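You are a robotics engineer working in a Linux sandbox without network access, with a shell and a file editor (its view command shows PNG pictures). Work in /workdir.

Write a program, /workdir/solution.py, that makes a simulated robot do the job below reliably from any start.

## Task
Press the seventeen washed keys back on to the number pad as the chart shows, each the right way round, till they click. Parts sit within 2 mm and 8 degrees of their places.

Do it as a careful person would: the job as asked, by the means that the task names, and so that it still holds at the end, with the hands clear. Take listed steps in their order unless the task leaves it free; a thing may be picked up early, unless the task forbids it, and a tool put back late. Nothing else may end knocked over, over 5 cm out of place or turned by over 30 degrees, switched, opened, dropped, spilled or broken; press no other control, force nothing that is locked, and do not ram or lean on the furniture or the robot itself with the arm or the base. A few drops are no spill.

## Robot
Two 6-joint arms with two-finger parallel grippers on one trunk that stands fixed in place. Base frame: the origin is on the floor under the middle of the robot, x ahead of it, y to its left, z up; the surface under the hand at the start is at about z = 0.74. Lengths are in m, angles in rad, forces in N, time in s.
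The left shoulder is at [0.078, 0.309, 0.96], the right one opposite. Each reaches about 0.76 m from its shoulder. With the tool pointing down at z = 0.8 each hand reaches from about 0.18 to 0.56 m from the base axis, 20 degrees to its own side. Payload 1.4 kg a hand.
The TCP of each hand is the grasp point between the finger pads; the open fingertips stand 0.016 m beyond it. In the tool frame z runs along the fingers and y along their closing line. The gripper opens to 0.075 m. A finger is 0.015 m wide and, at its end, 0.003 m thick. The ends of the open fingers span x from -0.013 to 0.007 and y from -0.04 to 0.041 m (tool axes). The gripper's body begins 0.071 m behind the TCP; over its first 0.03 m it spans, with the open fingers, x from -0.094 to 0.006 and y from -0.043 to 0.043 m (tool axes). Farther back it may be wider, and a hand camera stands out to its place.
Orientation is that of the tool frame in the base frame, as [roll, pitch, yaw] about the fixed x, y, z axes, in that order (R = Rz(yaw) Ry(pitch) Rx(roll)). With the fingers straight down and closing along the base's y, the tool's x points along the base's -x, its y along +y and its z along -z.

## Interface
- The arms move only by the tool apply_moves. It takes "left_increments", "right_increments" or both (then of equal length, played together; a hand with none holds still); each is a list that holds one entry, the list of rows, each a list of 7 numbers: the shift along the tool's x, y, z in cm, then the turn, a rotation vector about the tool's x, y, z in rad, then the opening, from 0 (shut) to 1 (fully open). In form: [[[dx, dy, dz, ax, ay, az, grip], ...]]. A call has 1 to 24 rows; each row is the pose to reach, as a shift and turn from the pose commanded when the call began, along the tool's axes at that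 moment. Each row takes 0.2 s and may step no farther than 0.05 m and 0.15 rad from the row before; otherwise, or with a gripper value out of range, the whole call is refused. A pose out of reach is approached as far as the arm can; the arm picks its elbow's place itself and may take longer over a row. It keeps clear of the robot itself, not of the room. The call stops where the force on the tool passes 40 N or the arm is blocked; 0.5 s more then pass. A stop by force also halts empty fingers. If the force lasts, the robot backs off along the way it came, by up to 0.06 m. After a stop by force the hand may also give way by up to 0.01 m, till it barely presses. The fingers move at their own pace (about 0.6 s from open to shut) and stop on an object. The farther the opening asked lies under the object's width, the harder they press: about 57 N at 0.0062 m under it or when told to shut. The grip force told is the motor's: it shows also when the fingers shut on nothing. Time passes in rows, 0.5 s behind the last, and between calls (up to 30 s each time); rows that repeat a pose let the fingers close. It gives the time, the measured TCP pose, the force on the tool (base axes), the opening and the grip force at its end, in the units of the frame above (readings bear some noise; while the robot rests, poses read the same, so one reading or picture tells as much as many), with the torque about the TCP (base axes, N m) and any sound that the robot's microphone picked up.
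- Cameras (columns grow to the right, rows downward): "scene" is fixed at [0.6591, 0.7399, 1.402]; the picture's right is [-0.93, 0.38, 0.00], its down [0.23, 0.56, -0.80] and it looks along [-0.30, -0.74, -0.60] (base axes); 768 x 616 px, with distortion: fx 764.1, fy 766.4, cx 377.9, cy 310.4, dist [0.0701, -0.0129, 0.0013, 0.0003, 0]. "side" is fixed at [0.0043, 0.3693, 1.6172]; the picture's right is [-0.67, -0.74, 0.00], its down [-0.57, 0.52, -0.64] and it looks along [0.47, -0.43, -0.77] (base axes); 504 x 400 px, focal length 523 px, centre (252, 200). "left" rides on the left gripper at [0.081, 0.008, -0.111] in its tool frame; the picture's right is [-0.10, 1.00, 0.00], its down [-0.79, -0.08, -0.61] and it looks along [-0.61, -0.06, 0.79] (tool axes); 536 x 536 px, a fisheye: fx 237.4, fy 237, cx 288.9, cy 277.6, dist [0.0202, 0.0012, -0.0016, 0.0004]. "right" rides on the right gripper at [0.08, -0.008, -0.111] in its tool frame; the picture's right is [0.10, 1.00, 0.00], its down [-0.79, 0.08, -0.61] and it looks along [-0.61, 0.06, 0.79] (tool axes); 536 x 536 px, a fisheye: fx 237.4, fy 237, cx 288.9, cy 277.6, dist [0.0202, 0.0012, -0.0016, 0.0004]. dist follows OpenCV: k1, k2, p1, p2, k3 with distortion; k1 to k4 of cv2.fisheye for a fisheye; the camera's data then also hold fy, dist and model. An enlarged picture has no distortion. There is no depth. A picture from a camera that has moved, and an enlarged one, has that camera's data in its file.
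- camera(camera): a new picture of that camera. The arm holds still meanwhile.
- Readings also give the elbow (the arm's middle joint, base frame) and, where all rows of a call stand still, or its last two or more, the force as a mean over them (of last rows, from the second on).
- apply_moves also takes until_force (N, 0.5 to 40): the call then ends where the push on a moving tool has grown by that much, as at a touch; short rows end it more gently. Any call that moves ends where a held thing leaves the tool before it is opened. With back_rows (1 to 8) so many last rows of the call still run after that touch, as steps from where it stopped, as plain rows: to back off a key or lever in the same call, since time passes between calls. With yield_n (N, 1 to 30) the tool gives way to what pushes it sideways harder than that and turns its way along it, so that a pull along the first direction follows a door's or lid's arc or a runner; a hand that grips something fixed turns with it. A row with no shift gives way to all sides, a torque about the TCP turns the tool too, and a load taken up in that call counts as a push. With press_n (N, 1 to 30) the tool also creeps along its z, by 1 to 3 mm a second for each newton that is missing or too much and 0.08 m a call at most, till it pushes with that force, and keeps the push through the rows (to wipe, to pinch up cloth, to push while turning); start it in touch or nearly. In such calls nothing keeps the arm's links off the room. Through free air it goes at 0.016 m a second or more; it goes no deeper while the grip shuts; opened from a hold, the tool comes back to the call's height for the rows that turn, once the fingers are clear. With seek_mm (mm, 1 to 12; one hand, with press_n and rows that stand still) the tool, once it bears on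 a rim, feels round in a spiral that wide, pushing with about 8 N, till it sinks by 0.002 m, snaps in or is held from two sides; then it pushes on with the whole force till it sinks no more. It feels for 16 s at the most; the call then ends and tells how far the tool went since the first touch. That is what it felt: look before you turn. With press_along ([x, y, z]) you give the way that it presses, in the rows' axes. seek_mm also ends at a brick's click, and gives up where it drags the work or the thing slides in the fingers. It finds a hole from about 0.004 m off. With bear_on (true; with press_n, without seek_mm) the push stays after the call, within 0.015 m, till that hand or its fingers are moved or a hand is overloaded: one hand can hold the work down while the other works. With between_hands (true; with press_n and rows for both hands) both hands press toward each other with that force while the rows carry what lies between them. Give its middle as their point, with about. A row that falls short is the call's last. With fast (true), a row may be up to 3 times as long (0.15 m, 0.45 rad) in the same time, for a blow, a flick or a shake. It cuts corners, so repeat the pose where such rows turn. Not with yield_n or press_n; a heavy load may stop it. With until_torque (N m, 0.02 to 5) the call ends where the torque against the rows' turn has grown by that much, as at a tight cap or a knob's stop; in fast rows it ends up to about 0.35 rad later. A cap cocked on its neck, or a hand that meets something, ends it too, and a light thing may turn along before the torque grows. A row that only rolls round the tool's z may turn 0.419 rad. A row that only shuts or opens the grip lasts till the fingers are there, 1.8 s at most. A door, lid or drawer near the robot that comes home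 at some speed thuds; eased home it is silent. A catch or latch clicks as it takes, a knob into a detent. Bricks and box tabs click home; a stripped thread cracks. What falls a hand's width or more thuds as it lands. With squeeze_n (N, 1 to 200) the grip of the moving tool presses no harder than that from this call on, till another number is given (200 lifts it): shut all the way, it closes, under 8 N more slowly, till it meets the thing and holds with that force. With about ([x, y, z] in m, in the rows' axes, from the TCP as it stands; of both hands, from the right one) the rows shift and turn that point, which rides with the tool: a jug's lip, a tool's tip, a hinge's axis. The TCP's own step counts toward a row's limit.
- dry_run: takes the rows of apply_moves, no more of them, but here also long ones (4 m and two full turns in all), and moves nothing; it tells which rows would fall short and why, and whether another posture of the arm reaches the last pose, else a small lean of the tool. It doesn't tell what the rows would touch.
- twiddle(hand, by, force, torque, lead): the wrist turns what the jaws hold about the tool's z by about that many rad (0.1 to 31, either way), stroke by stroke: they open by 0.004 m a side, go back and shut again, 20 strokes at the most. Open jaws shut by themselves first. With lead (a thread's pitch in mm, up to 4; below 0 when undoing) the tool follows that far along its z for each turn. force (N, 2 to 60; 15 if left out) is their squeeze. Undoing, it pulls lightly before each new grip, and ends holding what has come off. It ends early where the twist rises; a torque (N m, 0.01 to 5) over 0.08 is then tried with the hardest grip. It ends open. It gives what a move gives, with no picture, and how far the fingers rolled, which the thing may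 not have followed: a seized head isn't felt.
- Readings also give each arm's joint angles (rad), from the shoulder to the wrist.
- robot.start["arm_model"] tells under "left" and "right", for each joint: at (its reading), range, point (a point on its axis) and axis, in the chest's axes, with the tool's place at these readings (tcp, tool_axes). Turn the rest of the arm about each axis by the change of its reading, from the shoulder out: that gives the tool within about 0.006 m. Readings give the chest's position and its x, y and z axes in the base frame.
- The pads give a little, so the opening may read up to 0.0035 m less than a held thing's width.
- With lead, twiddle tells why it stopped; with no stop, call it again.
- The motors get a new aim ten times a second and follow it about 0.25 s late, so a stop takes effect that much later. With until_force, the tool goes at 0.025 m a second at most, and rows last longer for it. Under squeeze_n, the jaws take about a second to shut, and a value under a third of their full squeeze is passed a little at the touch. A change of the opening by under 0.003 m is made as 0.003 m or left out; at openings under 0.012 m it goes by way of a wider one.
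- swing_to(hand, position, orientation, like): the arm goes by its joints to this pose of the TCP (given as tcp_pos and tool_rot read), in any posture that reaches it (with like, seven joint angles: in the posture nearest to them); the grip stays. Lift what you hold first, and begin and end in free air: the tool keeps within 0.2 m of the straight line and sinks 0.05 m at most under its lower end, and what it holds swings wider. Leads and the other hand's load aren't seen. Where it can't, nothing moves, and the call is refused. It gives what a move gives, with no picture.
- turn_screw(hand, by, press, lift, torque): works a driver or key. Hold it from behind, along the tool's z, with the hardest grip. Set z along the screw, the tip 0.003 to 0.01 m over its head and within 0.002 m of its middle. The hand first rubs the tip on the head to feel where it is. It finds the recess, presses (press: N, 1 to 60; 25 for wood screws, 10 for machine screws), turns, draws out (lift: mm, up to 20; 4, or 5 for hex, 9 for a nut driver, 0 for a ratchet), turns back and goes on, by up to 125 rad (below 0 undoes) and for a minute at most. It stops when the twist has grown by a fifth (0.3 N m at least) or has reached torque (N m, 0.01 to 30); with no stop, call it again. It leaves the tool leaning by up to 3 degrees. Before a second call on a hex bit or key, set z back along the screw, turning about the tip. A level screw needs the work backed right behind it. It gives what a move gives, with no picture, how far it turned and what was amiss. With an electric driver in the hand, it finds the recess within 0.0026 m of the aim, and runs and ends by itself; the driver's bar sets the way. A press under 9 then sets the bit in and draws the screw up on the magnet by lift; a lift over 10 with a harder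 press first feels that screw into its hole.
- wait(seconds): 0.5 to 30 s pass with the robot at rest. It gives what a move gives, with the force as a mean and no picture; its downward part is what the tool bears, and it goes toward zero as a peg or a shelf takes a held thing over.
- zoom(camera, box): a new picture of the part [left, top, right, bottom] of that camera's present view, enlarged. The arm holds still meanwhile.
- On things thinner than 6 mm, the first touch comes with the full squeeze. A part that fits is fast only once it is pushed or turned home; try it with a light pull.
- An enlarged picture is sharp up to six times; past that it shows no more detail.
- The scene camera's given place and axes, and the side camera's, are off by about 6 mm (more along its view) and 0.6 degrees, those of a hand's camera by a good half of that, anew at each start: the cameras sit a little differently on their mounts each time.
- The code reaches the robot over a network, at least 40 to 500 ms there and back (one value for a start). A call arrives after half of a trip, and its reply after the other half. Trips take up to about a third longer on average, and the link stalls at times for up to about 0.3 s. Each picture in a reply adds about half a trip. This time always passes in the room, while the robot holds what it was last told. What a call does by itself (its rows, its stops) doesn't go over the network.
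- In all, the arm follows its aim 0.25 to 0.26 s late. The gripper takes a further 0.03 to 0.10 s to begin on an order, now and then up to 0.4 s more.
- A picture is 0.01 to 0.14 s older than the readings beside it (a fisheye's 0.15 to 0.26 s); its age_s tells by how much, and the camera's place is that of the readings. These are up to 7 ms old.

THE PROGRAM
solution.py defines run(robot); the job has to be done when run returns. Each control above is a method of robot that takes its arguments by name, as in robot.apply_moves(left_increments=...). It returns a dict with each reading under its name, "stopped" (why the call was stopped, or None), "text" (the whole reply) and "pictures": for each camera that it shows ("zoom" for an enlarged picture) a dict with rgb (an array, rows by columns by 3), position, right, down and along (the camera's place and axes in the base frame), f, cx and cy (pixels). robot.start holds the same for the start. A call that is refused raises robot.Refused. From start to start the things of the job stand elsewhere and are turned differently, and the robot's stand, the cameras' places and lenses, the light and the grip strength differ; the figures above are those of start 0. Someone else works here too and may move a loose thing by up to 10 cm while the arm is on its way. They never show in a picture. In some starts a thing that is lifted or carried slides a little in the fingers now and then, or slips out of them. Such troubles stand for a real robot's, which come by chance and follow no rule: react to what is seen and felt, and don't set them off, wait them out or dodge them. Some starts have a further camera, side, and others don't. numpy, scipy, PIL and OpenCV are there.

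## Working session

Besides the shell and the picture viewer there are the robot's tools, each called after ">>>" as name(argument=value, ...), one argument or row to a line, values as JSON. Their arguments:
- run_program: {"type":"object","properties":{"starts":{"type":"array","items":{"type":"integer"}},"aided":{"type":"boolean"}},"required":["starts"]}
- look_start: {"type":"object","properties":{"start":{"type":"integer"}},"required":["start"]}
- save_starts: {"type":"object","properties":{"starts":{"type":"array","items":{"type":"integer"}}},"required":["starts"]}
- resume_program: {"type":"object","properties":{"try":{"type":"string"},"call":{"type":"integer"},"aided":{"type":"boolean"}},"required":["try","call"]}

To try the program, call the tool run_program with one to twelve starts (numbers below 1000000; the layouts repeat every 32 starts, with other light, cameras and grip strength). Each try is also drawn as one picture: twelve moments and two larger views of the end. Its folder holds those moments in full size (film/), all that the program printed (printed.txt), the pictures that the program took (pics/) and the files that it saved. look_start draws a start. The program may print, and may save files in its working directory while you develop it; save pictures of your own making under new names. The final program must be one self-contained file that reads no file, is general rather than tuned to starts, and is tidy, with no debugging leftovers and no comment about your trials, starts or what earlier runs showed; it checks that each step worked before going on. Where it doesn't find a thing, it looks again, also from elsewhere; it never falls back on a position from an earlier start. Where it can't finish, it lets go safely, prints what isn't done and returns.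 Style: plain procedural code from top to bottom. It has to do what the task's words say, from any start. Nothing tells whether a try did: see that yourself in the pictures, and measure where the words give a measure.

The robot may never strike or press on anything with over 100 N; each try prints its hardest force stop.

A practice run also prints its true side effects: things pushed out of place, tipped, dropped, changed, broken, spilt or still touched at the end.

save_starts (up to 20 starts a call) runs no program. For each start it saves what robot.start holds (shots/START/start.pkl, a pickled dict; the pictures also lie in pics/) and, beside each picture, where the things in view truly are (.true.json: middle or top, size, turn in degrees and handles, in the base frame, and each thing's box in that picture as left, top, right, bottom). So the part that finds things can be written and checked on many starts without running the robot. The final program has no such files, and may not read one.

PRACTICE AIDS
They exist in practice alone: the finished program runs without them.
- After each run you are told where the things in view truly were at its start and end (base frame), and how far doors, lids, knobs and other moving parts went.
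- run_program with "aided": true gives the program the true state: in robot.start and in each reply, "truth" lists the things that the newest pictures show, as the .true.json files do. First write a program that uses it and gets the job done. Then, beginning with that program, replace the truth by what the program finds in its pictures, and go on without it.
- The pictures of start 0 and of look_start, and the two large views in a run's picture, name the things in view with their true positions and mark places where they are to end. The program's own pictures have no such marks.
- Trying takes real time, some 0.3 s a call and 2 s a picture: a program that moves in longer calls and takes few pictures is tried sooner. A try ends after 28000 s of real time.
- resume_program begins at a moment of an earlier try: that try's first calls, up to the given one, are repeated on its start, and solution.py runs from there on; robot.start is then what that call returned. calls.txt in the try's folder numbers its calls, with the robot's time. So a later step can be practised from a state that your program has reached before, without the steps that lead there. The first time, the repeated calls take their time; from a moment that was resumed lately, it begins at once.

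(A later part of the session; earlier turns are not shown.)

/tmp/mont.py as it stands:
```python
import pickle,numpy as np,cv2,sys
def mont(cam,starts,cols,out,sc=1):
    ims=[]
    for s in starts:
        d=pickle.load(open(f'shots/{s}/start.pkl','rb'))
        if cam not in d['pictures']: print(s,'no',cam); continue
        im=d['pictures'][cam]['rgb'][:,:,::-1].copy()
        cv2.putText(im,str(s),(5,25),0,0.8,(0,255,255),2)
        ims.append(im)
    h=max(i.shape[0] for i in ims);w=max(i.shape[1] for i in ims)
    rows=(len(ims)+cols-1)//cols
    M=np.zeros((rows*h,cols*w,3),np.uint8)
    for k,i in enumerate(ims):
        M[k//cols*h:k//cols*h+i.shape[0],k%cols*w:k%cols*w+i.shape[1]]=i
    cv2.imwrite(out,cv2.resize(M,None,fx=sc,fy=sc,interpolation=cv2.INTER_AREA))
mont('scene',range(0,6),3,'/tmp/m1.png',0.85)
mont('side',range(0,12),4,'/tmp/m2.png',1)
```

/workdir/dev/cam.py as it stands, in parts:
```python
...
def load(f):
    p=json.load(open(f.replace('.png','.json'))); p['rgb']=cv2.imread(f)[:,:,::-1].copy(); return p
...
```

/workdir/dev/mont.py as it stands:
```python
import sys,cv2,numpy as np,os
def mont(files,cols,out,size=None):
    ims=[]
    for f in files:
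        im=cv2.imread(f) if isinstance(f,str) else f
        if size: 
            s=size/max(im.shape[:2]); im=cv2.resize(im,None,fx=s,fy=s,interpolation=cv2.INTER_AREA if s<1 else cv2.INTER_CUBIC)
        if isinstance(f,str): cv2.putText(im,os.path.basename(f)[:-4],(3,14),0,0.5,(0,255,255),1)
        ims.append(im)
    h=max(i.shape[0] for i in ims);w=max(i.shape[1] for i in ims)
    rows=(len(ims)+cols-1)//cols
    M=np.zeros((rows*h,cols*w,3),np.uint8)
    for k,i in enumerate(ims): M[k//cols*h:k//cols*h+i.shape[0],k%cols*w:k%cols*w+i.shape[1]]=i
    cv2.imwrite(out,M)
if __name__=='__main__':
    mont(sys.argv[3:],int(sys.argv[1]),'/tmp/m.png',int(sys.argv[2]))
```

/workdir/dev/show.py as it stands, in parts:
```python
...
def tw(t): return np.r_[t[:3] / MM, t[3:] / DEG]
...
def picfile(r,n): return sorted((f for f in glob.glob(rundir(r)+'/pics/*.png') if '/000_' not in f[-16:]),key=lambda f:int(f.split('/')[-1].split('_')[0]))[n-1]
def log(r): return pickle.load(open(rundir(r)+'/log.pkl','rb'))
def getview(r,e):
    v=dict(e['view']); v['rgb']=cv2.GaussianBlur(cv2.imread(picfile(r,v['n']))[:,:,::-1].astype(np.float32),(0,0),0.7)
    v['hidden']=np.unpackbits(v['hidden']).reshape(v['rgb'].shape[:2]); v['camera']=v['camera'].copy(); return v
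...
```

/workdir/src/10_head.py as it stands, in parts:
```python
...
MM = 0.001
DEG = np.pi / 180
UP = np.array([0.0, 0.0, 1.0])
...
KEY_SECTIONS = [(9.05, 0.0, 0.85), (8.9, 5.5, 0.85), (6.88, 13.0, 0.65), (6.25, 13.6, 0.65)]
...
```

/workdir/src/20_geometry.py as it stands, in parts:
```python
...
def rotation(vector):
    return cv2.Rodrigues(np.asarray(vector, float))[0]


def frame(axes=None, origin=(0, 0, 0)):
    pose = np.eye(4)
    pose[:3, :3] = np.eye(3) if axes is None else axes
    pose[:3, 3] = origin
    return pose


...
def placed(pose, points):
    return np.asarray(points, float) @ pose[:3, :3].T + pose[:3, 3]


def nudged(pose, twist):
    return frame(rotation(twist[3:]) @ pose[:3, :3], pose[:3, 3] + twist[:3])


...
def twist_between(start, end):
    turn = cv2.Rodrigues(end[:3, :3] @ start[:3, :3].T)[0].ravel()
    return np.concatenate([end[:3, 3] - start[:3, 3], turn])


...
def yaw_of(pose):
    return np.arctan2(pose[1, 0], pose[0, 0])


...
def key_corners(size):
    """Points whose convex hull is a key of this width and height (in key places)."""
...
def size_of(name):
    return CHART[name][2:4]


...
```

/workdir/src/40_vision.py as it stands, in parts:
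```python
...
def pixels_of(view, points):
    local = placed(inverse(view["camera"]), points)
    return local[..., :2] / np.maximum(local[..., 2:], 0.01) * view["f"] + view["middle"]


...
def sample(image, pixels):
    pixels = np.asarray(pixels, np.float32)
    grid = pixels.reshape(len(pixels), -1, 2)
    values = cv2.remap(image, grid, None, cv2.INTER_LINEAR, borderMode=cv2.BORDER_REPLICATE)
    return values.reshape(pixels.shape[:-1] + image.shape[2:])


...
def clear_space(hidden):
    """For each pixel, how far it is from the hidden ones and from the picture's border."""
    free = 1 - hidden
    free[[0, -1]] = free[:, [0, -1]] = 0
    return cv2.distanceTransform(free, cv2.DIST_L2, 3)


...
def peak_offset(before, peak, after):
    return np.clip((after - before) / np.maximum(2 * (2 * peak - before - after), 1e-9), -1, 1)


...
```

```bash
cd /workdir && sed -n 60,344p runs/020_start0/dbg.txt | cut -c1-170
```

```text
   see / 60 [0.97, 0.46] [ 1.5 -0.1 -0.2  0.3  0.8  0.4]
     trim 4 1.51 -> 0.24
   see / 61 [0.97, 0.43] [-1.1 -0.3  0.3  0.1  0.8 -0.4]
     trim 1 1.10 -> 0.43
   held 62 [0.95, 0.4] [-0.  -1.2  0.9 -0.4  0.2 -0.2] 0.015 [ 0.1 -0.1  8.5]
   held 63 [0.81, 0.47] [ 0.2  0.3 -0.2  0.3 -0.1  0.1] 0.015 [-0.1 -0.4  8.7]
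   over 63 11 [ 4.6  3.4 27.7  1.  -0.8  0. ]
   held 64 [0.91, 0.45] [ 0.  -0.   0.1  0.4 -0.1 -0.2] 0.015 [-0.1 -0.3  8.6]
   over 64 12 [-0.4  1.8  9.7  0.6 -0.4 -0. ]
     trim 3 1.71 -> 0.22
   held 65 [0.91, 0.49] [-0.  -0.  -0.  -0.1  0.  -0. ] 0.015 [-0.1 -0.3  8.6]
   over 65 12 [ 0.8  2.1  9.9  0.6 -0.6 -0.2]
     trim 10 0.63 -> 0.09
   held 66 [0.93, 0.42] [ 0.  -0.4  0.  -0.9 -0.2  0.5] 0.015 [-0.1 -0.   8.6]
   over 66 13 [ 0.2 -1.4  1.8 -1.1 -0.6  0.2]
     press 14 [1.92, -1.61, 11.87] snap 0.015
   open 0.015 13.7
   after 67 5 [ 0.9 -0.6 -1.1 -0.2 -0.1 -0.1]
KEY x cost 4.8 ('left', 40) t 281.5 call 165
   see x 68 [0.98, 0.28] [-2.2  2.6 -0.9 -0.8  0.4 -0.5]
   see x 69 [0.96, 0.16] [-1.3  0.9 -1.4  0.4  0.6  0.4]
     trim 11 3.03 -> 1.14
   see x 70 [0.95, 0.2] [ 0.1 -0.1  0.4 -0.3  0.5 -1.4]
     trim 11 0.94 -> 0.74
   held 71 [0.93, 0.33] [-3.2 -0.3 -1.1 -0.4 -0.1  1.3] 0.0141 [4.8 0.1 9.9]
   held 72 [0.95, 0.43] [-0.3  0.  -0.1  0.   0.4  0.2] 0.0141 [ 5.1  0.  10. ]
   over 72 11 [ 2.1  2.6 26.1  0.6 -0.3 -0.2]
   held 73 [0.96, 0.33] [-0.1  0.   0.  -0.   0.1  0.1] 0.0141 [ 5.1  0.  10. ]
   over 73 11 [ 1.1  1.5 11.8  0.7 -0.2 -0. ]
     trim 11 0.97 -> 0.44
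   held 74 [0.96, 0.54] [ 0.   0.  -0.1  0.  -0.1  0. ] 0.0141 [ 5.2  0.  10.1]
   over 74 10 [ 2.3  1.3 11.1  0.5 -0.5 -0.2]
     trim 3 0.92 -> 0.32
   held 75 [0.96, 0.55] [-0.3  0.  -0.1 -0.   0.   0.1] 0.0141 [ 5.4 -0.  10.2]
   over 75 11 [ 2.1  1.6 10.8  0.5 -0.4 -0.1]
     trim 1 0.62 -> 0.15
   held 76 [0.93, 0.32] [ 0.7 -0.  -0.4 -0.2  0.4  0.4] 0.0138 [ 4.7 -0.  10.6]
   over 76 11 [-0.2 -1.7  2.2  0.2  0.4  0.3]
     press 14 [-2.32, 1.57, 11.76]  0.0138
     press 18 [-0.75, -0.03, 15.72]  0.0138
   >> stops so far 1
   >> stopped in row 9 (left hand) the arm was blocked; the commanded pose is now the measured one
   >> STOP stopped in row 9 (left hand): the arm was blocked; the commanded pose is now the measured one
     press 21 [-1.53, -0.45, 17.97]  0.0144
   >> stops so far 1
   >> stops so far 1
   open 0.0183 0.0
   >> stops so far 1
   after 77 6 [-0.2 -1.1  1.5 -0.1 -0.2 -0.1]
KEY - cost 6.5 ('left', 44) t 380.6 call 228
   >> stops so far 1
   see - 78 [0.98, 0.57] [ 1.9  1.7  0.9 -0.2  1.  -0.5]
   >> stops so far 1
   see - 79 [0.95, 0.42] [-2.2 -1.3 -0.3 -0.1  0.9 -0.7]
   >> stops so far 1
   >> stops so far 1
   >> stops so far 1
   >> stops so far 1
   >> stops so far 1
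   >> stops so far 1
   >> stops so far 1
   >> stops so far 1
   >> stops so far 1
   >> stops so far 1
   >> stops so far 1
   >> stops so far 1
     trim 11 4.97 -> 3.18
   see - 80 [0.22, 0.24] True
   >> stops so far 1
  read 82 - 1.00 0.62 [550.2 202.3 738.4] -64
KEY - cost 6.5 ('left', 44) t 412.1 call 248
   >> stops so far 1
   see - 83 [0.98, 0.52] [ 0.8 -0.7  0.8 -0.3  1.4 -0.2]
   >> stops so far 1
   see - 84 [0.96, 0.48] [-1.7 -0.6  0.4 -0.3  1.3 -0.8]
   >> stops so far 1
   >> stops so far 1
   >> stops so far 1
   >> stops so far 1
   >> stops so far 1
   >> stops so far 1
   >> stops so far 1
   >> stops so far 1
   >> stops so far 1
   >> stops so far 1
   >> stops so far 1
   >> stops so far 1
     trim 11 2.93 -> 1.22
   see - 85 [0.97, 0.42] [ 1.4  0.5  0.  -0.2  1.2  0.4]
   >> stops so far 1
   >> stops so far 1
   >> stops so far 1
   >> stops so far 1
   >> stops so far 1
   >> stops so far 1
   >> stops so far 1
   >> stops so far 1
   >> stops so far 1
   >> stops so far 1
   >> stops so far 1
   >> stops so far 1
     trim 11 2.36 -> 2.60
   see - 86 [0.96, 0.41] [-1.5 -0.9 -0.  -0.3  1.1 -0.7]
   >> stops so far 1
   >> stops so far 1
   >> stops so far 1
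   >> stops so far 1
   >> stops so far 1
   >> stops so far 1
   >> stops so far 1
   >> stops so far 1
   >> stops so far 1
   >> stops so far 1
   >> stops so far 1
   >> stops so far 1
     trim 11 1.72 -> 1.81
   >> stops so far 1
   >> stops so far 1
   held 87 [0.92, 0.39] [-0.1 -0.8  0.9 -0.5 -0.  -0.3] 0.015 [ 0.1 -0.8  7.6]
   >> stops so far 1
   held 88 [0.56, 0.47] True 0.015 [ 0.1 -0.8  7.6]
   over 88 7 [-1.3 -7.1 15.4 -1.7  0.3 -0.8]
   >> stops so far 1
   held 89 [0.57, 0.48] True 0.015 [ 0.1 -0.8  7.6]
   over 89 6 [ 1.3 -3.   8.4 -0.7 -0.4 -0.4]
   >> stops so far 1
   >> stops so far 1
   >> stops so far 1
   >> stops so far 1
   >> stops so far 1
   >> stops so far 1
   >> stops so far 1
     trim 7 4.23 -> 0.10
   held 90 [0.56, 0.49] True 0.015 [ 0.1 -0.8  7.6]
   over 90 6 [ 1.5  0.6  7.7  0.5 -0.7  0. ]
   >> stops so far 1
   >> stops so far 1
   >> stops so far 1
   >> stops so far 1
   >> stops so far 1
   >> stops so far 1
   >> stops so far 1
   >> stops so far 1
   >> stops so far 1
   >> stops so far 1
   >> stops so far 1
   >> stops so far 1
     trim 11 0.69 -> 1.24
   >> stops so far 1
   held 91 [0.34, 0.08] True 0.0141 [ 0.1 -0.8  7.6]
   over 91 6 [-0.8 -0.2  5.2  1.5  0.3  0.6]
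   >> stops so far 1
   >> stops so far 1
   held 92 [0.29, 0.09] True 0.0138 [ 0.1 -0.8  7.6]
   over 92 7 [-0.6 -1.6  6.6 -0.2 -0.1 -0. ]
   >> stops so far 1
   >> stops so far 1
   >> stops so far 1
   >> stops so far 1
   >> stops so far 1
   >> stops so far 1
   >> stops so far 1
   >> stops so far 1
   >> stops so far 1
   >> stops so far 1
   >> stops so far 1
   >> stops so far 1
     trim 11 2.83 -> 1.27
   held 93 [0.33, 0.04] True 0.0135 [ 0.1 -0.8  7.6]
   over 93 6 [-0.4 -0.2  5.8  0.8 -0.   0.3]
   >> stops so far 1
   >> stops so far 1
   >> stops so far 1
   >> stops so far 1
   >> stops so far 1
   >> stops so far 1
   >> stops so far 1
   >> stops so far 1
   >> stops so far 1
   >> stops so far 1
   >> stops so far 1
   >> stops so far 1
     trim 11 1.33 -> 0.94
   held 94 [0.29, 0.12] True 0.0135 [ 0.1 -0.8  7.6]
   over 94 6 [-0.3 -0.1  5.7  1.  -0.1  0.4]
   >> stops so far 1
   >> stops so far 1
   >> stops so far 1
   >> stops so far 1
   >> stops so far 1
   >> stops so far 1
   >> stops so far 1
   >> stops so far 1
   >> stops so far 1
   >> stops so far 1
   >> stops so far 1
   >> stops so far 1
     trim 11 1.17 -> 1.10
   held 95 [0.28, 0.11] True 0.0135 [ 0.1 -0.8  7.6]
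   over 95 6 [-0.3 -0.2  5.8  1.5  0.2  0.6]
   >> stops so far 1
   >> stops so far 1
   >> stops so far 1
   >> stops so far 1
   >> stops so far 1
   >> stops so far 1
   >> stops so far 1
   >> stops so far 1
   >> stops so far 1
   >> stops so far 1
   >> stops so far 1
   >> stops so far 1
     trim 11 1.31 -> 0.89
   >> stops so far 1
   held 96 [0.33, 0.07] True 0.0132 [ 0.1 -0.8  7.6]
   over 96 6 [-0.4 -0.1  5.7  1.9  0.4  0.8]
   >> stops so far 1
   >> stops so far 1
   held 97 [0.25, 0.16] True 0.0132 [ 0.1 -0.8  7.6]
   over 97 6 [-0.4 -1.5  6.6 -0.5 -0.5 -0.1]
   >> stops so far 1
   >> stops so far 1
   >> stops so far 1
   >> stops so far 1
   >> stops so far 1
   >> stops so far 1
   >> stops so far 1
   >> stops so far 1
   >> stops so far 1
   >> stops so far 1
   >> stops so far 1
   >> stops so far 1
     trim 11 3.61 -> 1.88
   held 98 [0.26, 0.16] True 0.0132 [ 0.1 -0.8  7.6]
   over 98 6 [-0.2  0.1  6.3  0.8 -0.   0.4]
   >> stops so far 1
   >> stops so far 1
   >> stops so far 1
   >> stops so far 1
   >> stops so far 1
   >> stops so far 1
   >> stops so far 1
   >> stops so far 1
   >> stops so far 1
   >> stops so far 1
   >> stops so far 1
   >> stops so far 1
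     trim 11 1.96 -> 1.79
   held 99 [0.32, 0.06] True 0.0132 [ 0.1 -0.8  7.6]
   over 99 6 [-0.2  0.1  6.1  1.8  0.4  0.8]
   >> stops so far 1
   >> stops so far 1
   >> stops so far 1
   >> stops so far 1
   >> stops so far 1
   >> stops so far 1
   >> stops so far 1
   >> stops so far 1
   >> stops so far 1
   >> stops so far 1
   >> stops so far 1
   >> stops so far 1
     trim 11 1.85 -> 1.53
   held 100 [0.26, 0.03] True 0.0132 [ 0.1 -0.8  7.6]
   over 100 6 [-0.1  0.5  6.1  3.2  1.1  1.3]
   >> stops so far 1
   >> stops so far 1
   >> stops so far 1
   >> stops so far 1
   >> stops so far 1
   >> stops so far 1
   >> stops so far 1
   >> stops so far 1
   >> stops so far 1
   >> stops so far 1
   >> stops so far 1
   >> stops so far 1
     trim 11 1.48 -> 1.29
   >> stops so far 1
   held 101 [0.12, 0.16] True 0.0132 [ 0.1 -0.8  7.6]
   over 101 6 [-0.1  0.5  6.1  4.8  1.9  1.9]
   >> stops so far 1
   >> stopped in row 7 (left hand) the held thing left the tool; the commanded pose is now the measured one
   >> STOP stopped in row 7 (left hand): the held thing left the tool; the commanded pose is now the measured one
   >> stops so far 1
```

```bash
cd /workdir && sed -n 1,60p runs/020_start0/dbg.txt | cut -c1-170; python dev/show.py 20 4 400 66 67 69 71 75 76 77 87 88 90 91 92
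```

```text
  pad 0.4174903967868847 [495.3 -30.6 740. ] -94.00000000000001
  cal left 3 17 [  0.   -2.1  -0.4  11.1 -35.7   1.3] [ 8.3  7.   1.4 -2.2  1.9  0.3]
  cal left 4 17 [  0.    1.1   6.    0.7 -38.5  27.2] [ 14.5  21.9   2.7   2.4  -6.5 -25.3]
  cal left 5 17 [  0.    0.9   6.    3.2 -31.2  41.2] [ 18.9  26.8   3.3   4.1  -8.3 -39.9]
  mount left 7 [-6.8  2.1  2.1 -0.6  0.7 -2.9]
  cal right 8 17 [  0.   -3.3  -3.4 -42.  -28.2  48. ] [-20.6  -7.3  -2.1   2.6   0.2 -23. ]
  cal right 9 17 [  0.   -6.1   0.1 -40.3 -36.4  38.3] [-22.9  -1.8  -4.    2.1  -4.3 -37.6]
  cal right 10 17 [  0.   -4.9  -0.9 -42.2 -43.3  36.9] [-25.4  -2.2  -4.3  -0.8  -7.8 -42.2]
  mount right 12 [-3.7  0.1  5.7  0.8  4.1  0.7]
PAD [490.3 -40.4 740. ] -91.71230152022339
  read 14 2 0.99 0.85 [ 448.  -184.6  741.7] -99
  read 15 3 0.99 0.91 [382.6 -57.  738.9] -40
  read 16 - 0.60 0.22 [ 477.8 -102.3  737.4] 89
  read 17 / 0.62 0.07 [505.3  26.3 733.9] -156
  read 18 6 0.99 0.77 [460.5  75.7 740.2] -76
  read 19 Del 0.96 0.62 [499.1 161.8 740. ] -79
  read 20 8 0.98 0.61 [602.2  44.5 740.9] -130
  read 21 x 0.98 0.70 [491.8 194.6 742.8] 177
  read 23 - 0.56 0.42 [488.5 -98.3 747.3] -2
  read 24 - 0.49 0.28 [501.   32.9 728.3] -2
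  read 25 4 0.96 0.62 [ 655.  -226.5  741.1] -152
  read 27 - 0.99 0.70 [549.2 200.1 738.6] -63
  read 28 - 0.57 0.12 [482.2  25.6 733.5] 87
  read 31 7 0.99 0.72 [ 308.6 -132.6  739. ] -109
  read 32 - 0.54 0.18 [ 496.9 -100.8  737.8] 86
  read 35 + 0.99 0.68 [387.6 230.4 743. ] -95
  read 36 / 0.99 0.77 [390.  186.5 742.7] -82
  read 38 Enter 0.97 0.75 [ 377.2 -246.   738.4] -97
  read 39 1 0.99 0.70 [ 466.1 -406.   739.8] -83
  read 40 Num 0.98 0.89 [ 472.1 -270.7  739. ] -114
  read 41 9 0.99 0.79 [ 602.  -258.4  739.3] -106
  read 44 0 0.99 0.92 [ 368.1 -295.8  740.5] -16
  read 46 + 0.99 0.59 [385.9 242.1 740.2] 85
  read 47 / 0.99 0.46 [388.1 198.3 739.7] -82
  read 48 5 0.99 0.67 [554.2 258.3 742.1] -67
KEY Num cost 3.4 ('right', 35) t 139.0 call 79
   see Num 49 [0.96, 0.62] [ 1.3 -1.6 -0.1  0.3  0.5  0.5]
   see Num 50 [0.94, 0.45] [-0.5  0.7 -0.   0.2 -0.5  0.4]
     trim 1 4.25 -> 0.24
   see Num 51 [0.94, 0.48] [ 0.   0.7  0.3  0.2 -0.4  0. ]
     trim 6 0.78 -> 0.46
   held 52 [0.85, 0.35] [-0.   0.1  0.3 -0.3  0.2 -0.1] 0.0147 [ 0.  -1.6  9.3]
   held 53 [0.61, 0.52] True 0.0147 [ 0.  -1.6  9.3]
   over 53 10 [-2.5 -0.8 25.   0.1  0.4  0.3]
   held 54 [0.86, 0.48] [-0.   0.9 -0.1  3.   0.2 -0.3] 0.0144 [ 0.1 -2.   9.5]
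   over 54 12 [ 2.1 -0.4  7.2  2.7  0.2 -0.4]
     trim 6 3.35 -> 0.03
   held 55 [0.87, 0.48] [-0.   0.2 -0.1  0.2  0.  -0.1] 0.0144 [ 0.1 -2.1  9.6]
   over 55 11 [-1.1  1.3  7.5  3.3  0.9 -0.4]
     trim 0 0.22 -> 0.22
   held 56 [0.86, 0.47] [ 0.  -0.2  0.1 -0.  -0.1  0.3] 0.0144 [ 0.  -2.   9.5]
   over 56 12 [ 0.  -0.6  1.9  2.7  0.5 -0.1]
     press 14 [1.62, 1.06, 11.39] snap 0.0144
   open 0.0177 0.0
   after 57 6 [-0.2  0.3 -0.3  0.   0.   0.1]
KEY / cost 3.9 ('left', 35) t 197.6 call 113
   see / 58 [0.99, 0.5] [ 2.1 -4.5  2.2  0.4  0.3  0.2]
   see / 59 [0.95, 0.43] [-2.5 -0.  -0.4 -0.   0.6 -0.4]
     trim 11 2.35 -> 0.21
   see / 60 [0.97, 0.46] [ 1.5 -0.1 -0.2  0.3  0.8  0.4]
```

View /tmp/m.png

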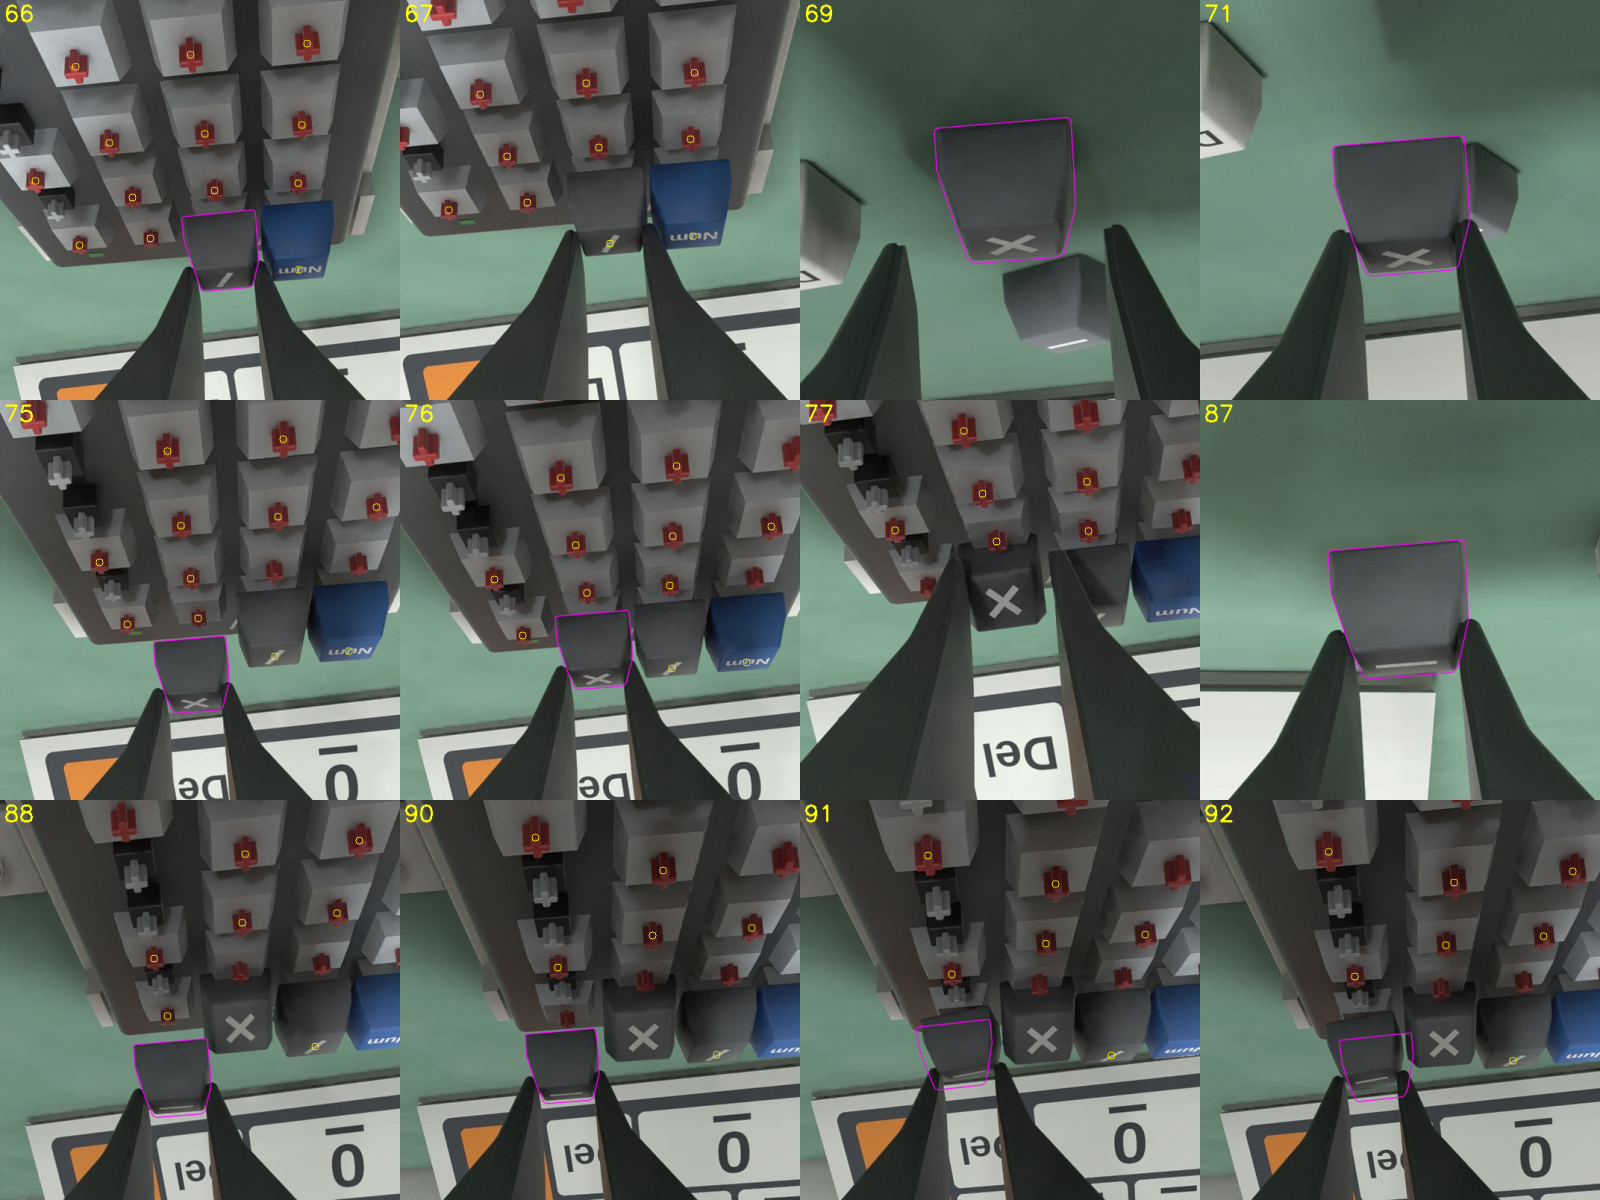

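```bash
cd /workdir && cat > /tmp/a.py <<'E'
import sys; sys.path.insert(0,'/workdir/dev')
from show import *
L=log(20)
ims=[]
for n in (69,50,62,65,66,55):
    e=[e for e in L if e['tag']=='track' and e['view']['n']==n][0]
    im=cv2.imread(picfile(20,n)).astype(np.float32)
    p=pixels_of(e['view'],placed(e['pose'],key_corners(size_of(e['name']))))
    c=p.mean(0); h=int(np.ptp(p,axis=0).max()*0.62); x0,y0=int(c[0]-h),int(c[1]-h)
    crop=im[y0:y0+2*h,x0:x0+2*h]; s=530/(2*h)
    print(n,crop.min(),crop.max(),e['view']['f'])
    crop=np.clip(255*(crop/np.percentile(crop,97))**0.7,0,255).astype(np.uint8)
    crop=cv2.resize(crop,(530,530),interpolation=cv2.INTER_CUBIC)
    hull=cv2.convexHull((((p-[x0,y0]+.5)*s-.5)).astype(np.float32))[:,0]
    for a,b in zip(hull,np.roll(hull,-1,0)):
        for t in np.arange(0,1,12/max(np.linalg.norm(a-b),12)):
            q=a+(b-a)*t; crop[int(round(q[1])),int(round(q[0]))]=(0,255,255); cv2.circle(crop,(int(round(q[0])),int(round(q[1]))),1,(255,0,255),-1)
    ims.append(crop)
mont(ims,3,'/tmp/m.png',530)
E
python /tmp/a.py; python - <<'E'
import pickle,glob,numpy as np
np.set_printoptions(precision=2,suppress=True)
for f in sorted(glob.glob('/workdir/shots/*/start.pkl'))[:32]:
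    s=pickle.load(open(f,'rb')); p=s['pictures']['scene']
    print(f.split('/')[-2], np.array(p['position']), round(p['f']), 'side' in s['pictures'], round(s['pictures']['left']['f']), s['pictures']['left']['rgb'].shape[0], end=' | ')
E
```

```text
69 12.0 120.0 1363.9
50 0.0 115.0 1388.6
62 0.0 120.0 1365.8
65 0.0 119.0 725.0
66 0.0 124.0 737.3
55 0.0 148.0 740.6
0 [0.66 0.74 1.4 ] 764 True 237 536 | 1 [ 0.34 -0.75  1.5 ] 753 True 237 536 | 10 [0.86 0.36 1.58] 757 True 237 536 | 11 [ 0.23 -0.56  1.66] 771 True 237 536 | 12 [ 0.14 -0.72  1.07] 799 True 237 536 | 13 [0.44 0.79 1.42] 618 True 237 536 | 14 [0.2  0.23 1.77] 779 True 237 536 | 15 [0.69 0.67 1.48] 690 True 237 536 | 16 [0.42 0.82 1.38] 801 True 237 536 | 17 [0.4  0.63 1.61] 821 True 237 536 | 18 [ 0.73 -0.56  1.53] 643 True 237 536 | 19 [0.51 0.53 1.66] 806 True 237 536 | 2 [0.17 0.64 1.38] 821 True 237 536 | 20 [-0.17  0.29  1.5 ] 776 True 237 536 | 21 [ 0.38 -0.88  1.53] 731 True 237 536 | 22 [0.18 0.9  1.18] 821 True 237 536 | 23 [0.81 0.32 1.65] 682 True 237 536 | 24 [ 0.12 -0.93  1.06] 821 True 237 536 | 25 [ 0.72 -0.72  1.4 ] 652 True 237 536 | 26 [ 0.71 -0.73  1.35] 660 True 237 536 | 27 [ 0.12 -0.75  1.1 ] 821 True 237 536 | 28 [0.33 0.8  1.35] 763 True 237 536 | 29 [ 0.45 -0.79  1.46] 754 True 237 536 | 3 [ 0.38 -0.83  1.36] 653 True 237 536 | 30 [ 0.82 -0.58  1.56] 619 True 237 536 | 31 [0.62 0.71 1.41] 821 True 237 536 | 4 [ 0.72 -0.74  1.37] 623 True 237 536 | 5 [0.87 0.42 1.62] 765 True 237 536 | 6 [0.77 0.58 1.35] 715 True 237 536 | 7 [ 0.61 -0.78  1.4 ] 746 True 237 536 | 8 [0.54 0.61 1.59] 707 True 237 536 | 9 [ 0.82 -0.39  1.63] 577 True 237 536 | 
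```

View /tmp/m.png

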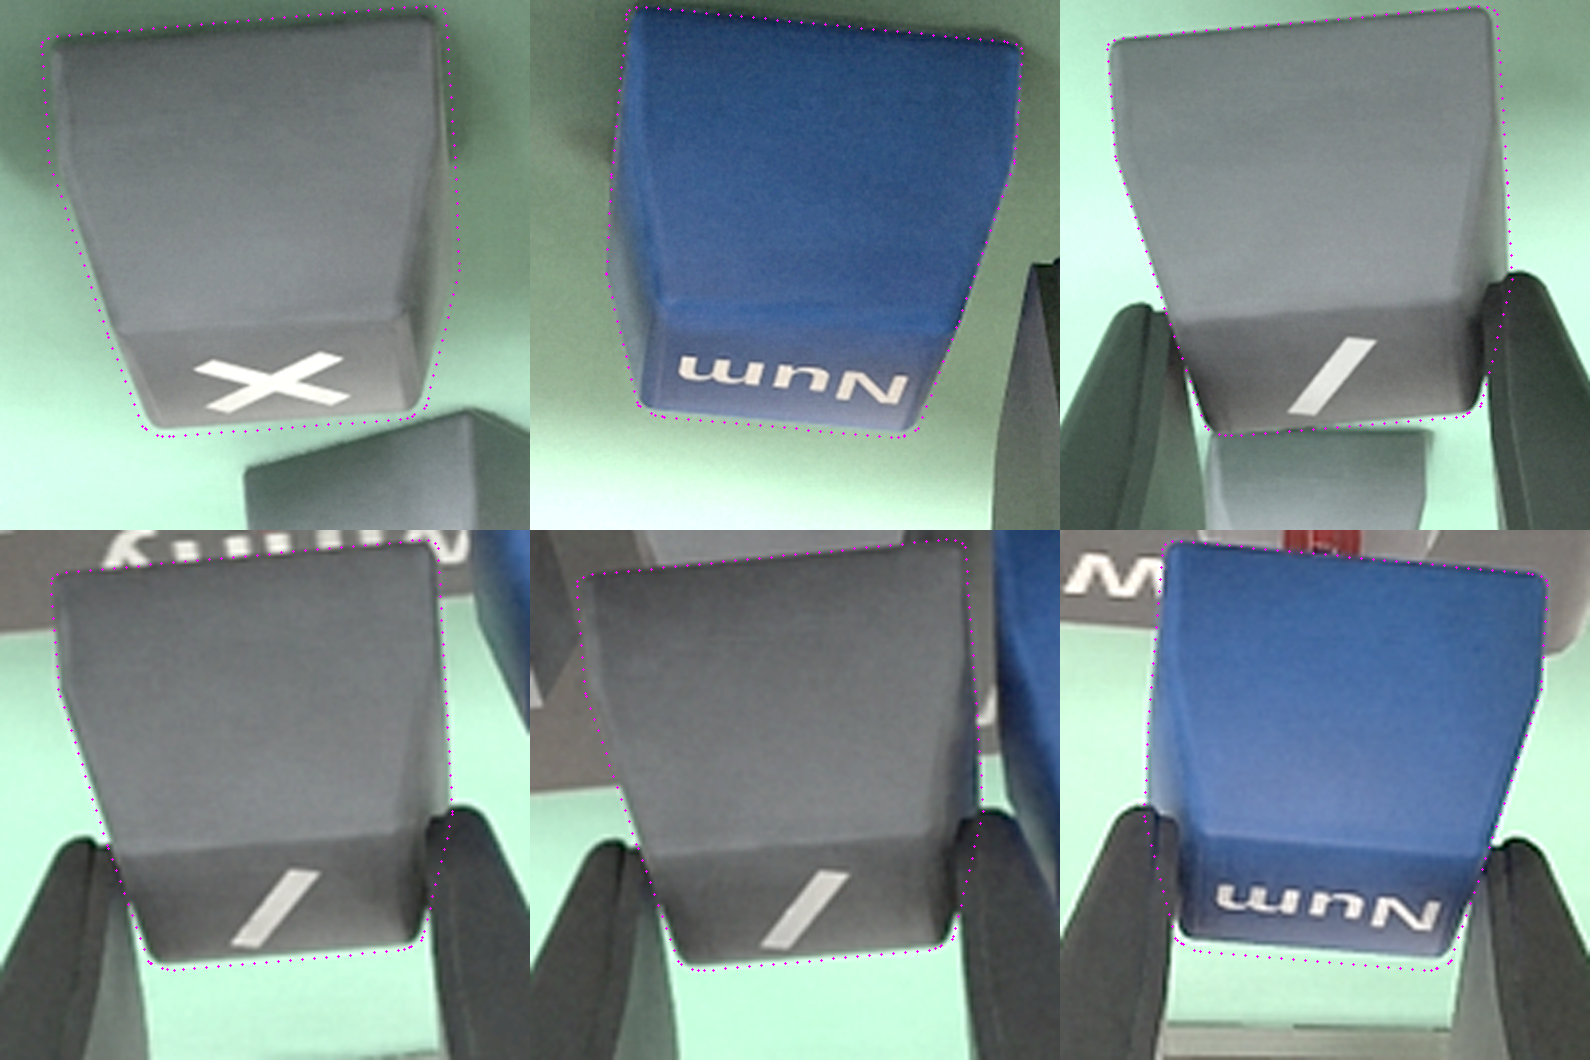

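```bash
cd /workdir && python - <<'E'
import json,glob
f=glob.glob('shots/0/pics/*scene*.true.json')[0]; d=json.load(open(f)); print(str(d)[:900])
E
cat > dev/shape2.py <<'E'
import sys; sys.path.insert(0,'/workdir/dev')
import show
from show import *
from scipy.optimize import least_squares
np.set_printoptions(precision=2)
L=log(20)
E=[e for e in L if (e['tag']=='track' and e['view']['n']<=90 and e['view']['n']!=80) or (e['tag']=='read' and e['quality'][0]>.9)]
V=[getview(20,e) for e in E]
P=[e['pose'] for e in E]
def setshape(s):
    show.KEY_SECTIONS[:]=[(9.0,0,s[4]),(s[0],s[1],s[5]),(s[2],s[3],s[6])]; show.key_corners.cache_clear()
def edges(v,size,pose,reach):
    space=clear_space(v['hidden'])
    pix=pixels_of(v,placed(pose,key_corners(size))); h=cv2.convexHull(pix.astype(np.float32))[:,0].astype(float)
    sides=np.roll(h,-1,0)-h; ln=np.linalg.norm(sides,axis=1); al=(np.arange(200)+.5)/200*ln.sum(); sd=np.searchsorted(np.cumsum(ln),al)
    rest=((np.cumsum(ln)[sd]-al)/ln[sd])[:,None]; p=h[sd]+sides[sd]*(1-rest); t=sides[sd]/ln[sd,None]; n=t[:,::-1]*[1,-1]
    st=np.arange(-round(4*reach)-4,round(4*reach)+5)/4
    col=sum(sample(v['rgb'],p[:,None]+st[:,None]*n[:,None]+a*t[:,None]) for a in (-1,0,1))/3
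    g=np.linalg.norm(col[:,4:]-col[:,:-4],axis=2); b=g[:,2:-2].argmax(1)+2; i=np.arange(len(b))
    m=st[b+2]+peak_offset(g[i,b-2],g[i,b],g[i,b+2])/2
    ok=(g[i,b]>7)&(b>2)&(b<g.shape[1]-3)&(sample(space,p)>reach+3)
    return (p+m[:,None]*n)[ok]
def sdist(v,size,pose,pts):
    pix=pixels_of(v,placed(pose,key_corners(size))); h=pix[cv2.convexHull(pix.astype(np.float32),returnPoints=False).ravel()]
    s=np.roll(h,-1,0)-h; n=s[:,::-1]*[1,-1]/np.linalg.norm(s,axis=1)[:,None]
    return (pts@n.T-(h*n).sum(1)).max(1)
s=np.array([8.9,5.5,6.85,13.0,.85,.85,.65])
for it in range(8):
    setshape(s); H=np.eye(7)*1e-3; g=np.zeros(7); tot=[]
    for k,(e,v) in enumerate(zip(E,V)):
        size=size_of(e['name'])
        for sub in range(3):
            pts=edges(v,size,P[k],5 if it<2 else 2)
            r=sdist(v,size,P[k],pts)
            sc=np.array([1e-5]*3+[1e-3]*3)
            J=np.array([(sdist(v,size,nudged(P[k],d),pts)-r) for d in np.diag(sc)]).T/sc
            w=1/(1+(r/(2 if it<2 else .4))**2)
            stand=e['tag']=='read' or e['spread'][0]>.005
            pr=np.diag(1/np.square([.02,.02,.02]+([.004,.004] if stand else [.03,.03])+[.5]))*.1
            A=J.T*w@J+pr; b=-J.T@(w*r)+pr@twist_between(P[k],frame(rotation(UP*yaw_of(P[k])),P[k][:3,3]))
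            if sub<2: P[k]=nudged(P[k],np.linalg.solve(A,b))
        Js=[]
        for d in np.eye(7)*.01:
            setshape(s+d); Js.append((sdist(v,size,P[k],pts)-r)/.01)
        setshape(s); Js=np.array(Js).T
        B=J.T*w@Js; H+=Js.T*w@Js-B.T@np.linalg.solve(A,B); g+=-Js.T@(w*r)-B.T@np.linalg.solve(A,b); tot.append(np.median(np.abs(r)))
    s=s+np.linalg.solve(H,g); print(it,s,np.mean(tot))
setshape(s)
for e,p,t in zip(E,P,tot): print(e['view']['n'],e['name'],'%.2f'%t,tw(twist_between(e['pose'],p)),'z %.1f'%(p[2,3]/MM))
pickle.dump((E,P,s),open('/tmp/shape2.pkl','wb'))
E
python dev/shape2.py
```

```text
{'time_s': 0.0, 'things': [{'name': 'blue key', 'centre': [0.481, -0.258, 0.747], 'size': [0.018, 0.018, 0.014], 'yaw': -112.0, 'tilt': 0, 'foot_top_z': [0.74, 0.754], 'box': [233, 254, 245, 267]}, {'name': 'grey key', 'centre': [0.385, 0.198, 0.747], 'size': [0.018, 0.018, 0.014], 'yaw': -81.0, 'tilt': 0, 'foot_top_z': [0.74, 0.754], 'box': [407, 438, 428, 460]}, {'name': 'grey key', 'centre': [0.489, 0.206, 0.747], 'size': [0.018, 0.018, 0.014], 'yaw': -91.0, 'tilt': 0, 'foot_top_z': [0.74, 0.754], 'box': [324, 469, 345, 491]}, {'name': 'grey key', 'centre': [0.545, 0.21, 0.747], 'size': [0.018, 0.018, 0.014], 'yaw': -62.0, 'tilt': 0, 'foot_top_z': [0.74, 0.754], 'box': [274, 487, 297, 512]}, {'name': 'white key', 'centre': [0.314, -0.128, 0.747], 'size': [0.018, 0.018, 0.014], 'yaw': -107.0, 'tilt': 0, 'foot_top_z': [0.74, 0.754], 'box': [363, 275, 376, 290]}, {'name': 'white key', 'c
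0 [ 8.79  5.74  6.72 13.27  0.99  0.64  0.57] 0.27201894849081565
1 [ 8.78  5.83  6.7  13.38  0.99  0.6   0.55] 0.24401273391428377
2 [ 8.76  5.79  6.71 13.33  1.02  0.61  0.65] 0.18684166843937863
3 [ 8.77  5.75  6.73 13.31  1.02  0.65  0.73] 0.1554422025937652
4 [ 8.76  5.77  6.73 13.29  1.03  0.62  0.8 ] 0.14785528628023195
5 [ 8.77  5.76  6.74 13.29  1.02  0.63  0.84] 0.13942215206129877
6 [ 8.75  5.77  6.75 13.28  1.03  0.61  0.86] 0.13531960917106536
7 [ 8.75  5.78  6.75 13.26  1.03  0.59  0.88] 0.13545964273655334
14 2 0.11 [-0.63  0.45  1.92 -0.87 -0.08 -0.04] z 743.6
15 3 0.11 [-0.19 -0.47  1.97 -0.74  0.41 -0.06] z 740.9
18 6 0.18 [-0.65 -1.07  1.29  0.47  0.61  0.83] z 741.5
19 Del 0.24 [-2.34 -4.76  3.86  0.31 -0.04  1.2 ] z 743.8
20 8 0.14 [-4.73 -3.26  4.59  0.09  0.3  -0.43] z 745.5
21 x 0.11 [ 0.51  1.32 -1.34  0.11 -0.12  0.82] z 741.5
25 4 0.17 [-3.71  0.76  2.73  0.19 -0.5   1.19] z 743.8
27 - 0.09 [ 0.74  0.43 -1.58  0.41 -0.56  0.4 ] z 737.0
31 7 0.14 [  6.42   2.7  -20.3   -0.11   0.65   0.32] z 718.7
35 + 0.10 [ 0.65  0.25 -1.4   0.93 -0.74 -0.25] z 741.6
36 / 0.12 [ 1.21  0.05 -2.38  0.28 -0.56 -0.28] z 740.3
38 Enter 0.19 [-0.03 -0.26  1.28  0.96  0.27  0.01] z 739.7
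39 1 0.10 [-0.16  0.14  0.4  -0.75  0.72 -0.08] z 740.2
40 Num 0.06 [-0.34 -0.08  0.95  0.12  0.47  0.07] z 739.9
41 9 0.11 [-0.36 -0.05  0.28  0.11  0.38 -0.21] z 739.6
44 0 0.09 [-0.26 -0.01  0.38 -0.9   0.01 -0.1 ] z 740.8
46 + 0.15 [ 0.64  3.59 13.72 -0.6   0.35 -0.24] z 753.9
47 / 0.32 [-0.34  4.05  8.91  0.23  1.33 -0.38] z 748.6
48 5 0.13 [-7.87  2.11 11.85 -0.31  0.21 -0.11] z 753.9
49 Num 0.28 [ 1.25 -0.54 -0.81 -0.63 -0.6  -1.31] z 738.1
50 Num 0.13 [ 1.54 -0.61 -0.86 -0.66  0.72 -1.33] z 738.1
51 Num 0.21 [-0.49  0.28 -0.01  0.04 -0.11  0.61] z 739.2
52 Num 0.13 [ 1.47 -0.54 -0.79 -0.97 -0.83 -1.3 ] z 762.9
53 Num 0.11 [ 0.45  0.01 -0.65 -0.59  2.03 -0.96] z 790.3
54 Num 0.10 [ 0.52  0.02 -0.7  -0.58  2.08 -0.91] z 772.5
55 Num 0.11 [ 0.6   0.02 -0.75 -0.74  1.99 -1.  ] z 772.8
56 Num 0.14 [ 1.03  0.05 -0.93 -0.6   1.66 -1.16] z 767.0
58 / 0.13 [-1.25 -0.01  0.57  0.37 -0.02  0.1 ] z 742.5
59 / 0.13 [-1.32 -0.13  0.39  0.05 -0.73 -0.09] z 741.9
60 / 0.09 [-2.23 -0.25  0.79 -0.24 -0.74  0.25] z 742.1
61 / 0.12 [-1.54 -0.1   0.48 -0.06 -0.87 -0.47] z 742.0
62 / 0.12 [ 1.05 -0.02 -0.52  0.32 -1.01  0.55] z 767.6
63 / 0.08 [ 0.65 -0.09 -0.42  0.44 -0.28  0.45] z 793.2
64 / 0.10 [ 0.6  -0.03 -0.48  0.63  0.17  0.67] z 775.3
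65 / 0.10 [ 0.4  -0.03 -0.38  0.5   0.36  0.54] z 775.5
66 / 0.17 [ 5.35  0.32 -2.55  4.17 -5.82  5.84] z 765.3
68 x 0.30 [ 5.42 -0.13 -3.25  1.16 -0.43  1.29] z 738.7
69 x 0.10 [ 4.79 -0.56 -2.04  0.12 -0.53  0.51] z 738.4
70 x 0.10 [ 5.13 -0.39 -2.07  0.95 -0.42  1.91] z 738.8
71 x 0.12 [ 2.52 -0.25 -1.18  0.55 -0.92  1.81] z 763.1
72 x 0.10 [ 2.23 -0.2  -1.02  0.53 -0.95  1.51] z 791.0
73 x 0.12 [ 2.05 -0.2  -1.57  0.68  3.1   1.51] z 776.3
74 x 0.10 [ 1.85 -0.16 -0.63  0.4  -2.19  1.18] z 776.4
75 x 0.09 [ 1.53 -0.13 -0.48  0.32 -2.14  1.08] z 776.3
76 x 0.11 [ 2.26 -0.12 -1.16  0.73 -0.41  1.04] z 767.0
78 - 0.16 [ 0.52  0.23 -0.23  0.45 -0.65  1.19] z 739.3
79 - 0.20 [ 1.61  0.64 -0.49  0.58 -0.49  1.38] z 738.8
82 - 0.10 [-0.54  0.13  0.94 -0.33 -0.52  0.05] z 739.3
83 - 0.07 [-1.44 -0.62  0.67  0.29 -1.39  0.32] z 739.8
84 - 0.20 [ 1.43  0.56 -0.41  0.73 -1.22  1.23] z 739.1
85 - 0.23 [ 0.09  0.05 -0.04  0.58 -0.98  0.77] z 739.5
86 - 0.20 [ 3.23  1.33 -0.97  0.87 -1.    2.42] z 738.5
87 - 0.12 [ 3.19  1.31 -1.22  1.65 -1.54  2.37] z 755.0
88 - 0.09 [ 0.5  -0.07 -0.77  0.39  3.27  1.11] z 780.0
89 - 0.10 [ 0.32 -0.04 -0.66  0.42  3.12  0.96] z 773.3
90 - 0.08 [ 0.27 -0.05 -0.6   0.42  3.02  0.86] z 772.6
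```

```bash
cd /workdir && cat > dev/shape3.py <<'E'
src=open('/workdir/dev/shape2.py').read()
exec(src[:src.index("s=np.array([8.9")])
E0,P,_=pickle.load(open('/tmp/shape2.pkl','rb'))
mode=sys.argv[1]
sph=np.array([(np.cos(a)*np.cos(b),np.sin(a)*np.cos(b),np.sin(b)) for a in np.linspace(0,np.pi/2,5) for b in np.linspace(-np.pi/2,np.pi/2,11)])
CUR={}
def setshape(s):
    CUR.clear(); CUR['s']=s
def key_corners(size):
    if size in CUR: return CUR[size]
    s=CUR['s']; extra=np.append((np.array(size)-1)*19.05/2,0); pts=[]
    if mode=='ball':
        r=s[4]
        for (x,y,z),r in [((9-r,9-r,r),r),((s[0]-r,s[0]-r,s[1]),r),((s[2]-r,s[5]-r,s[3]-r),r)]:
            pts.append(np.array([x,y,z])+r*sph)
    else:
        for h,z,r in [(9-s[7],0,s[4]),(9,s[8],s[4]),(s[0],s[1],s[5]),(s[2],s[3],s[6]),(s[2]-s[9],s[3]+s[10],s[6])]:
            pts.append(np.array([(h-r+r*np.cos(a),h-r+r*np.sin(a),z) for a in np.linspace(0,np.pi/2,int(mode))]))
    pts=np.vstack(pts)+extra
    CUR[size]=np.vstack([pts*[a,b,1] for a in (1,-1) for b in (1,-1)])*MM
    return CUR[size]
s=np.array([8.8,5.6,6.85,13.5,.8,6.85]) if mode=='ball' else np.array([8.8,5.7,6.85,13.0,.8,.7,.8,.3,.3,.5,.5])
body=src[src.index("for it in range(8)"):].replace('np.eye(7)*1e-3','np.eye(len(s))*10').replace('np.eye(7)','np.eye(len(s))').replace('np.zeros(7)','np.zeros(len(s))').replace('it<2','it<1').replace('/tmp/shape2','/tmp/shape3'+mode).replace('for e,p,t in zip(E,P,tot): print',"print(' '.join('%.1f'%(twist_between(e['pose'],p)[5]/DEG) for e,p in zip(E,P)))\nif 0: print")
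exec(body)
E
(python dev/shape3.py ball > /tmp/o1 & python dev/shape3.py 2 > /tmp/o2; wait; python dev/shape3.py 4 > /tmp/o3); tail -n 4 /tmp/o1 /tmp/o2 /tmp/o3
```

```text
==> /tmp/o1 <==
5 [ 8.82  5.93  6.91 14.09  0.94  6.88] 0.11843013364381035
6 [ 8.82  5.93  6.91 14.1   0.94  6.88] 0.11818592447329647
7 [ 8.83  5.92  6.91 14.11  0.94  6.87] 0.11610704023973671
-0.0 -0.0 0.7 1.0 -0.5 0.6 0.9 0.3 0.2 -0.2 -0.1 0.1 -0.1 0.1 -0.1 -0.1 -0.2 -0.3 -0.1 -0.0 -1.0 0.7 -1.1 -0.7 -0.7 -0.7 -0.9 0.1 -0.1 0.3 -0.7 0.5 0.4 0.6 0.4 -0.2 1.2 0.3 1.7 1.2 1.2 1.2 1.0 0.9 0.8 1.6 0.4 0.0 0.3 1.5 0.9 1.8 2.1 0.7 0.7 0.6

==> /tmp/o2 <==
5 [ 8.79  5.91  6.9  13.07  0.61  0.55  0.56  0.21  0.2   0.36  0.62] 0.12592187710332764
6 [ 8.79  5.91  6.91 13.07  0.61  0.55  0.56  0.21  0.2   0.36  0.64] 0.12504250894053
7 [ 8.79  5.91  6.91 13.06  0.61  0.55  0.57  0.21  0.2   0.37  0.65] 0.1250108144098751
0.0 -0.0 0.5 1.0 -0.5 0.7 1.1 0.3 0.3 -0.3 -0.2 0.0 -0.1 0.1 -0.1 -0.1 -0.2 -0.2 -0.2 -0.6 -1.0 0.7 -1.2 -0.8 -0.9 -0.9 -1.0 0.0 -0.5 0.2 -2.2 0.6 0.5 0.7 0.5 -0.3 1.3 0.3 1.7 1.4 1.4 1.6 1.1 1.0 1.0 1.1 1.3 0.0 0.3 1.2 0.7 1.5 2.3 0.7 0.9 0.8

==> /tmp/o3 <==
5 [ 8.8   5.76  6.9  12.98  0.95  0.77  0.83  0.11  0.27  0.33  0.58] 0.12367346306999989
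6 [ 8.81  5.77  6.9  13.01  0.93  0.8   0.82  0.13  0.34  0.33  0.58] 0.12568328708752813
7 [ 8.81  5.78  6.9  13.03  0.92  0.82  0.82  0.15  0.39  0.33  0.58] 0.12457473192957044
-0.0 -0.1 0.7 1.2 -0.4 0.7 1.0 0.3 0.3 -0.3 -0.2 0.0 -0.1 0.1 -0.2 -0.1 -0.2 -0.3 -0.1 -0.6 -1.0 0.7 -1.1 -0.8 -0.8 -0.8 -0.9 0.0 -0.2 0.3 -1.3 0.5 0.4 0.6 0.4 -0.3 1.2 0.4 1.7 1.4 1.4 1.6 1.1 0.9 0.9 1.4 1.5 0.1 0.3 1.3 0.9 1.6 2.2 0.9 0.8 0.7
```

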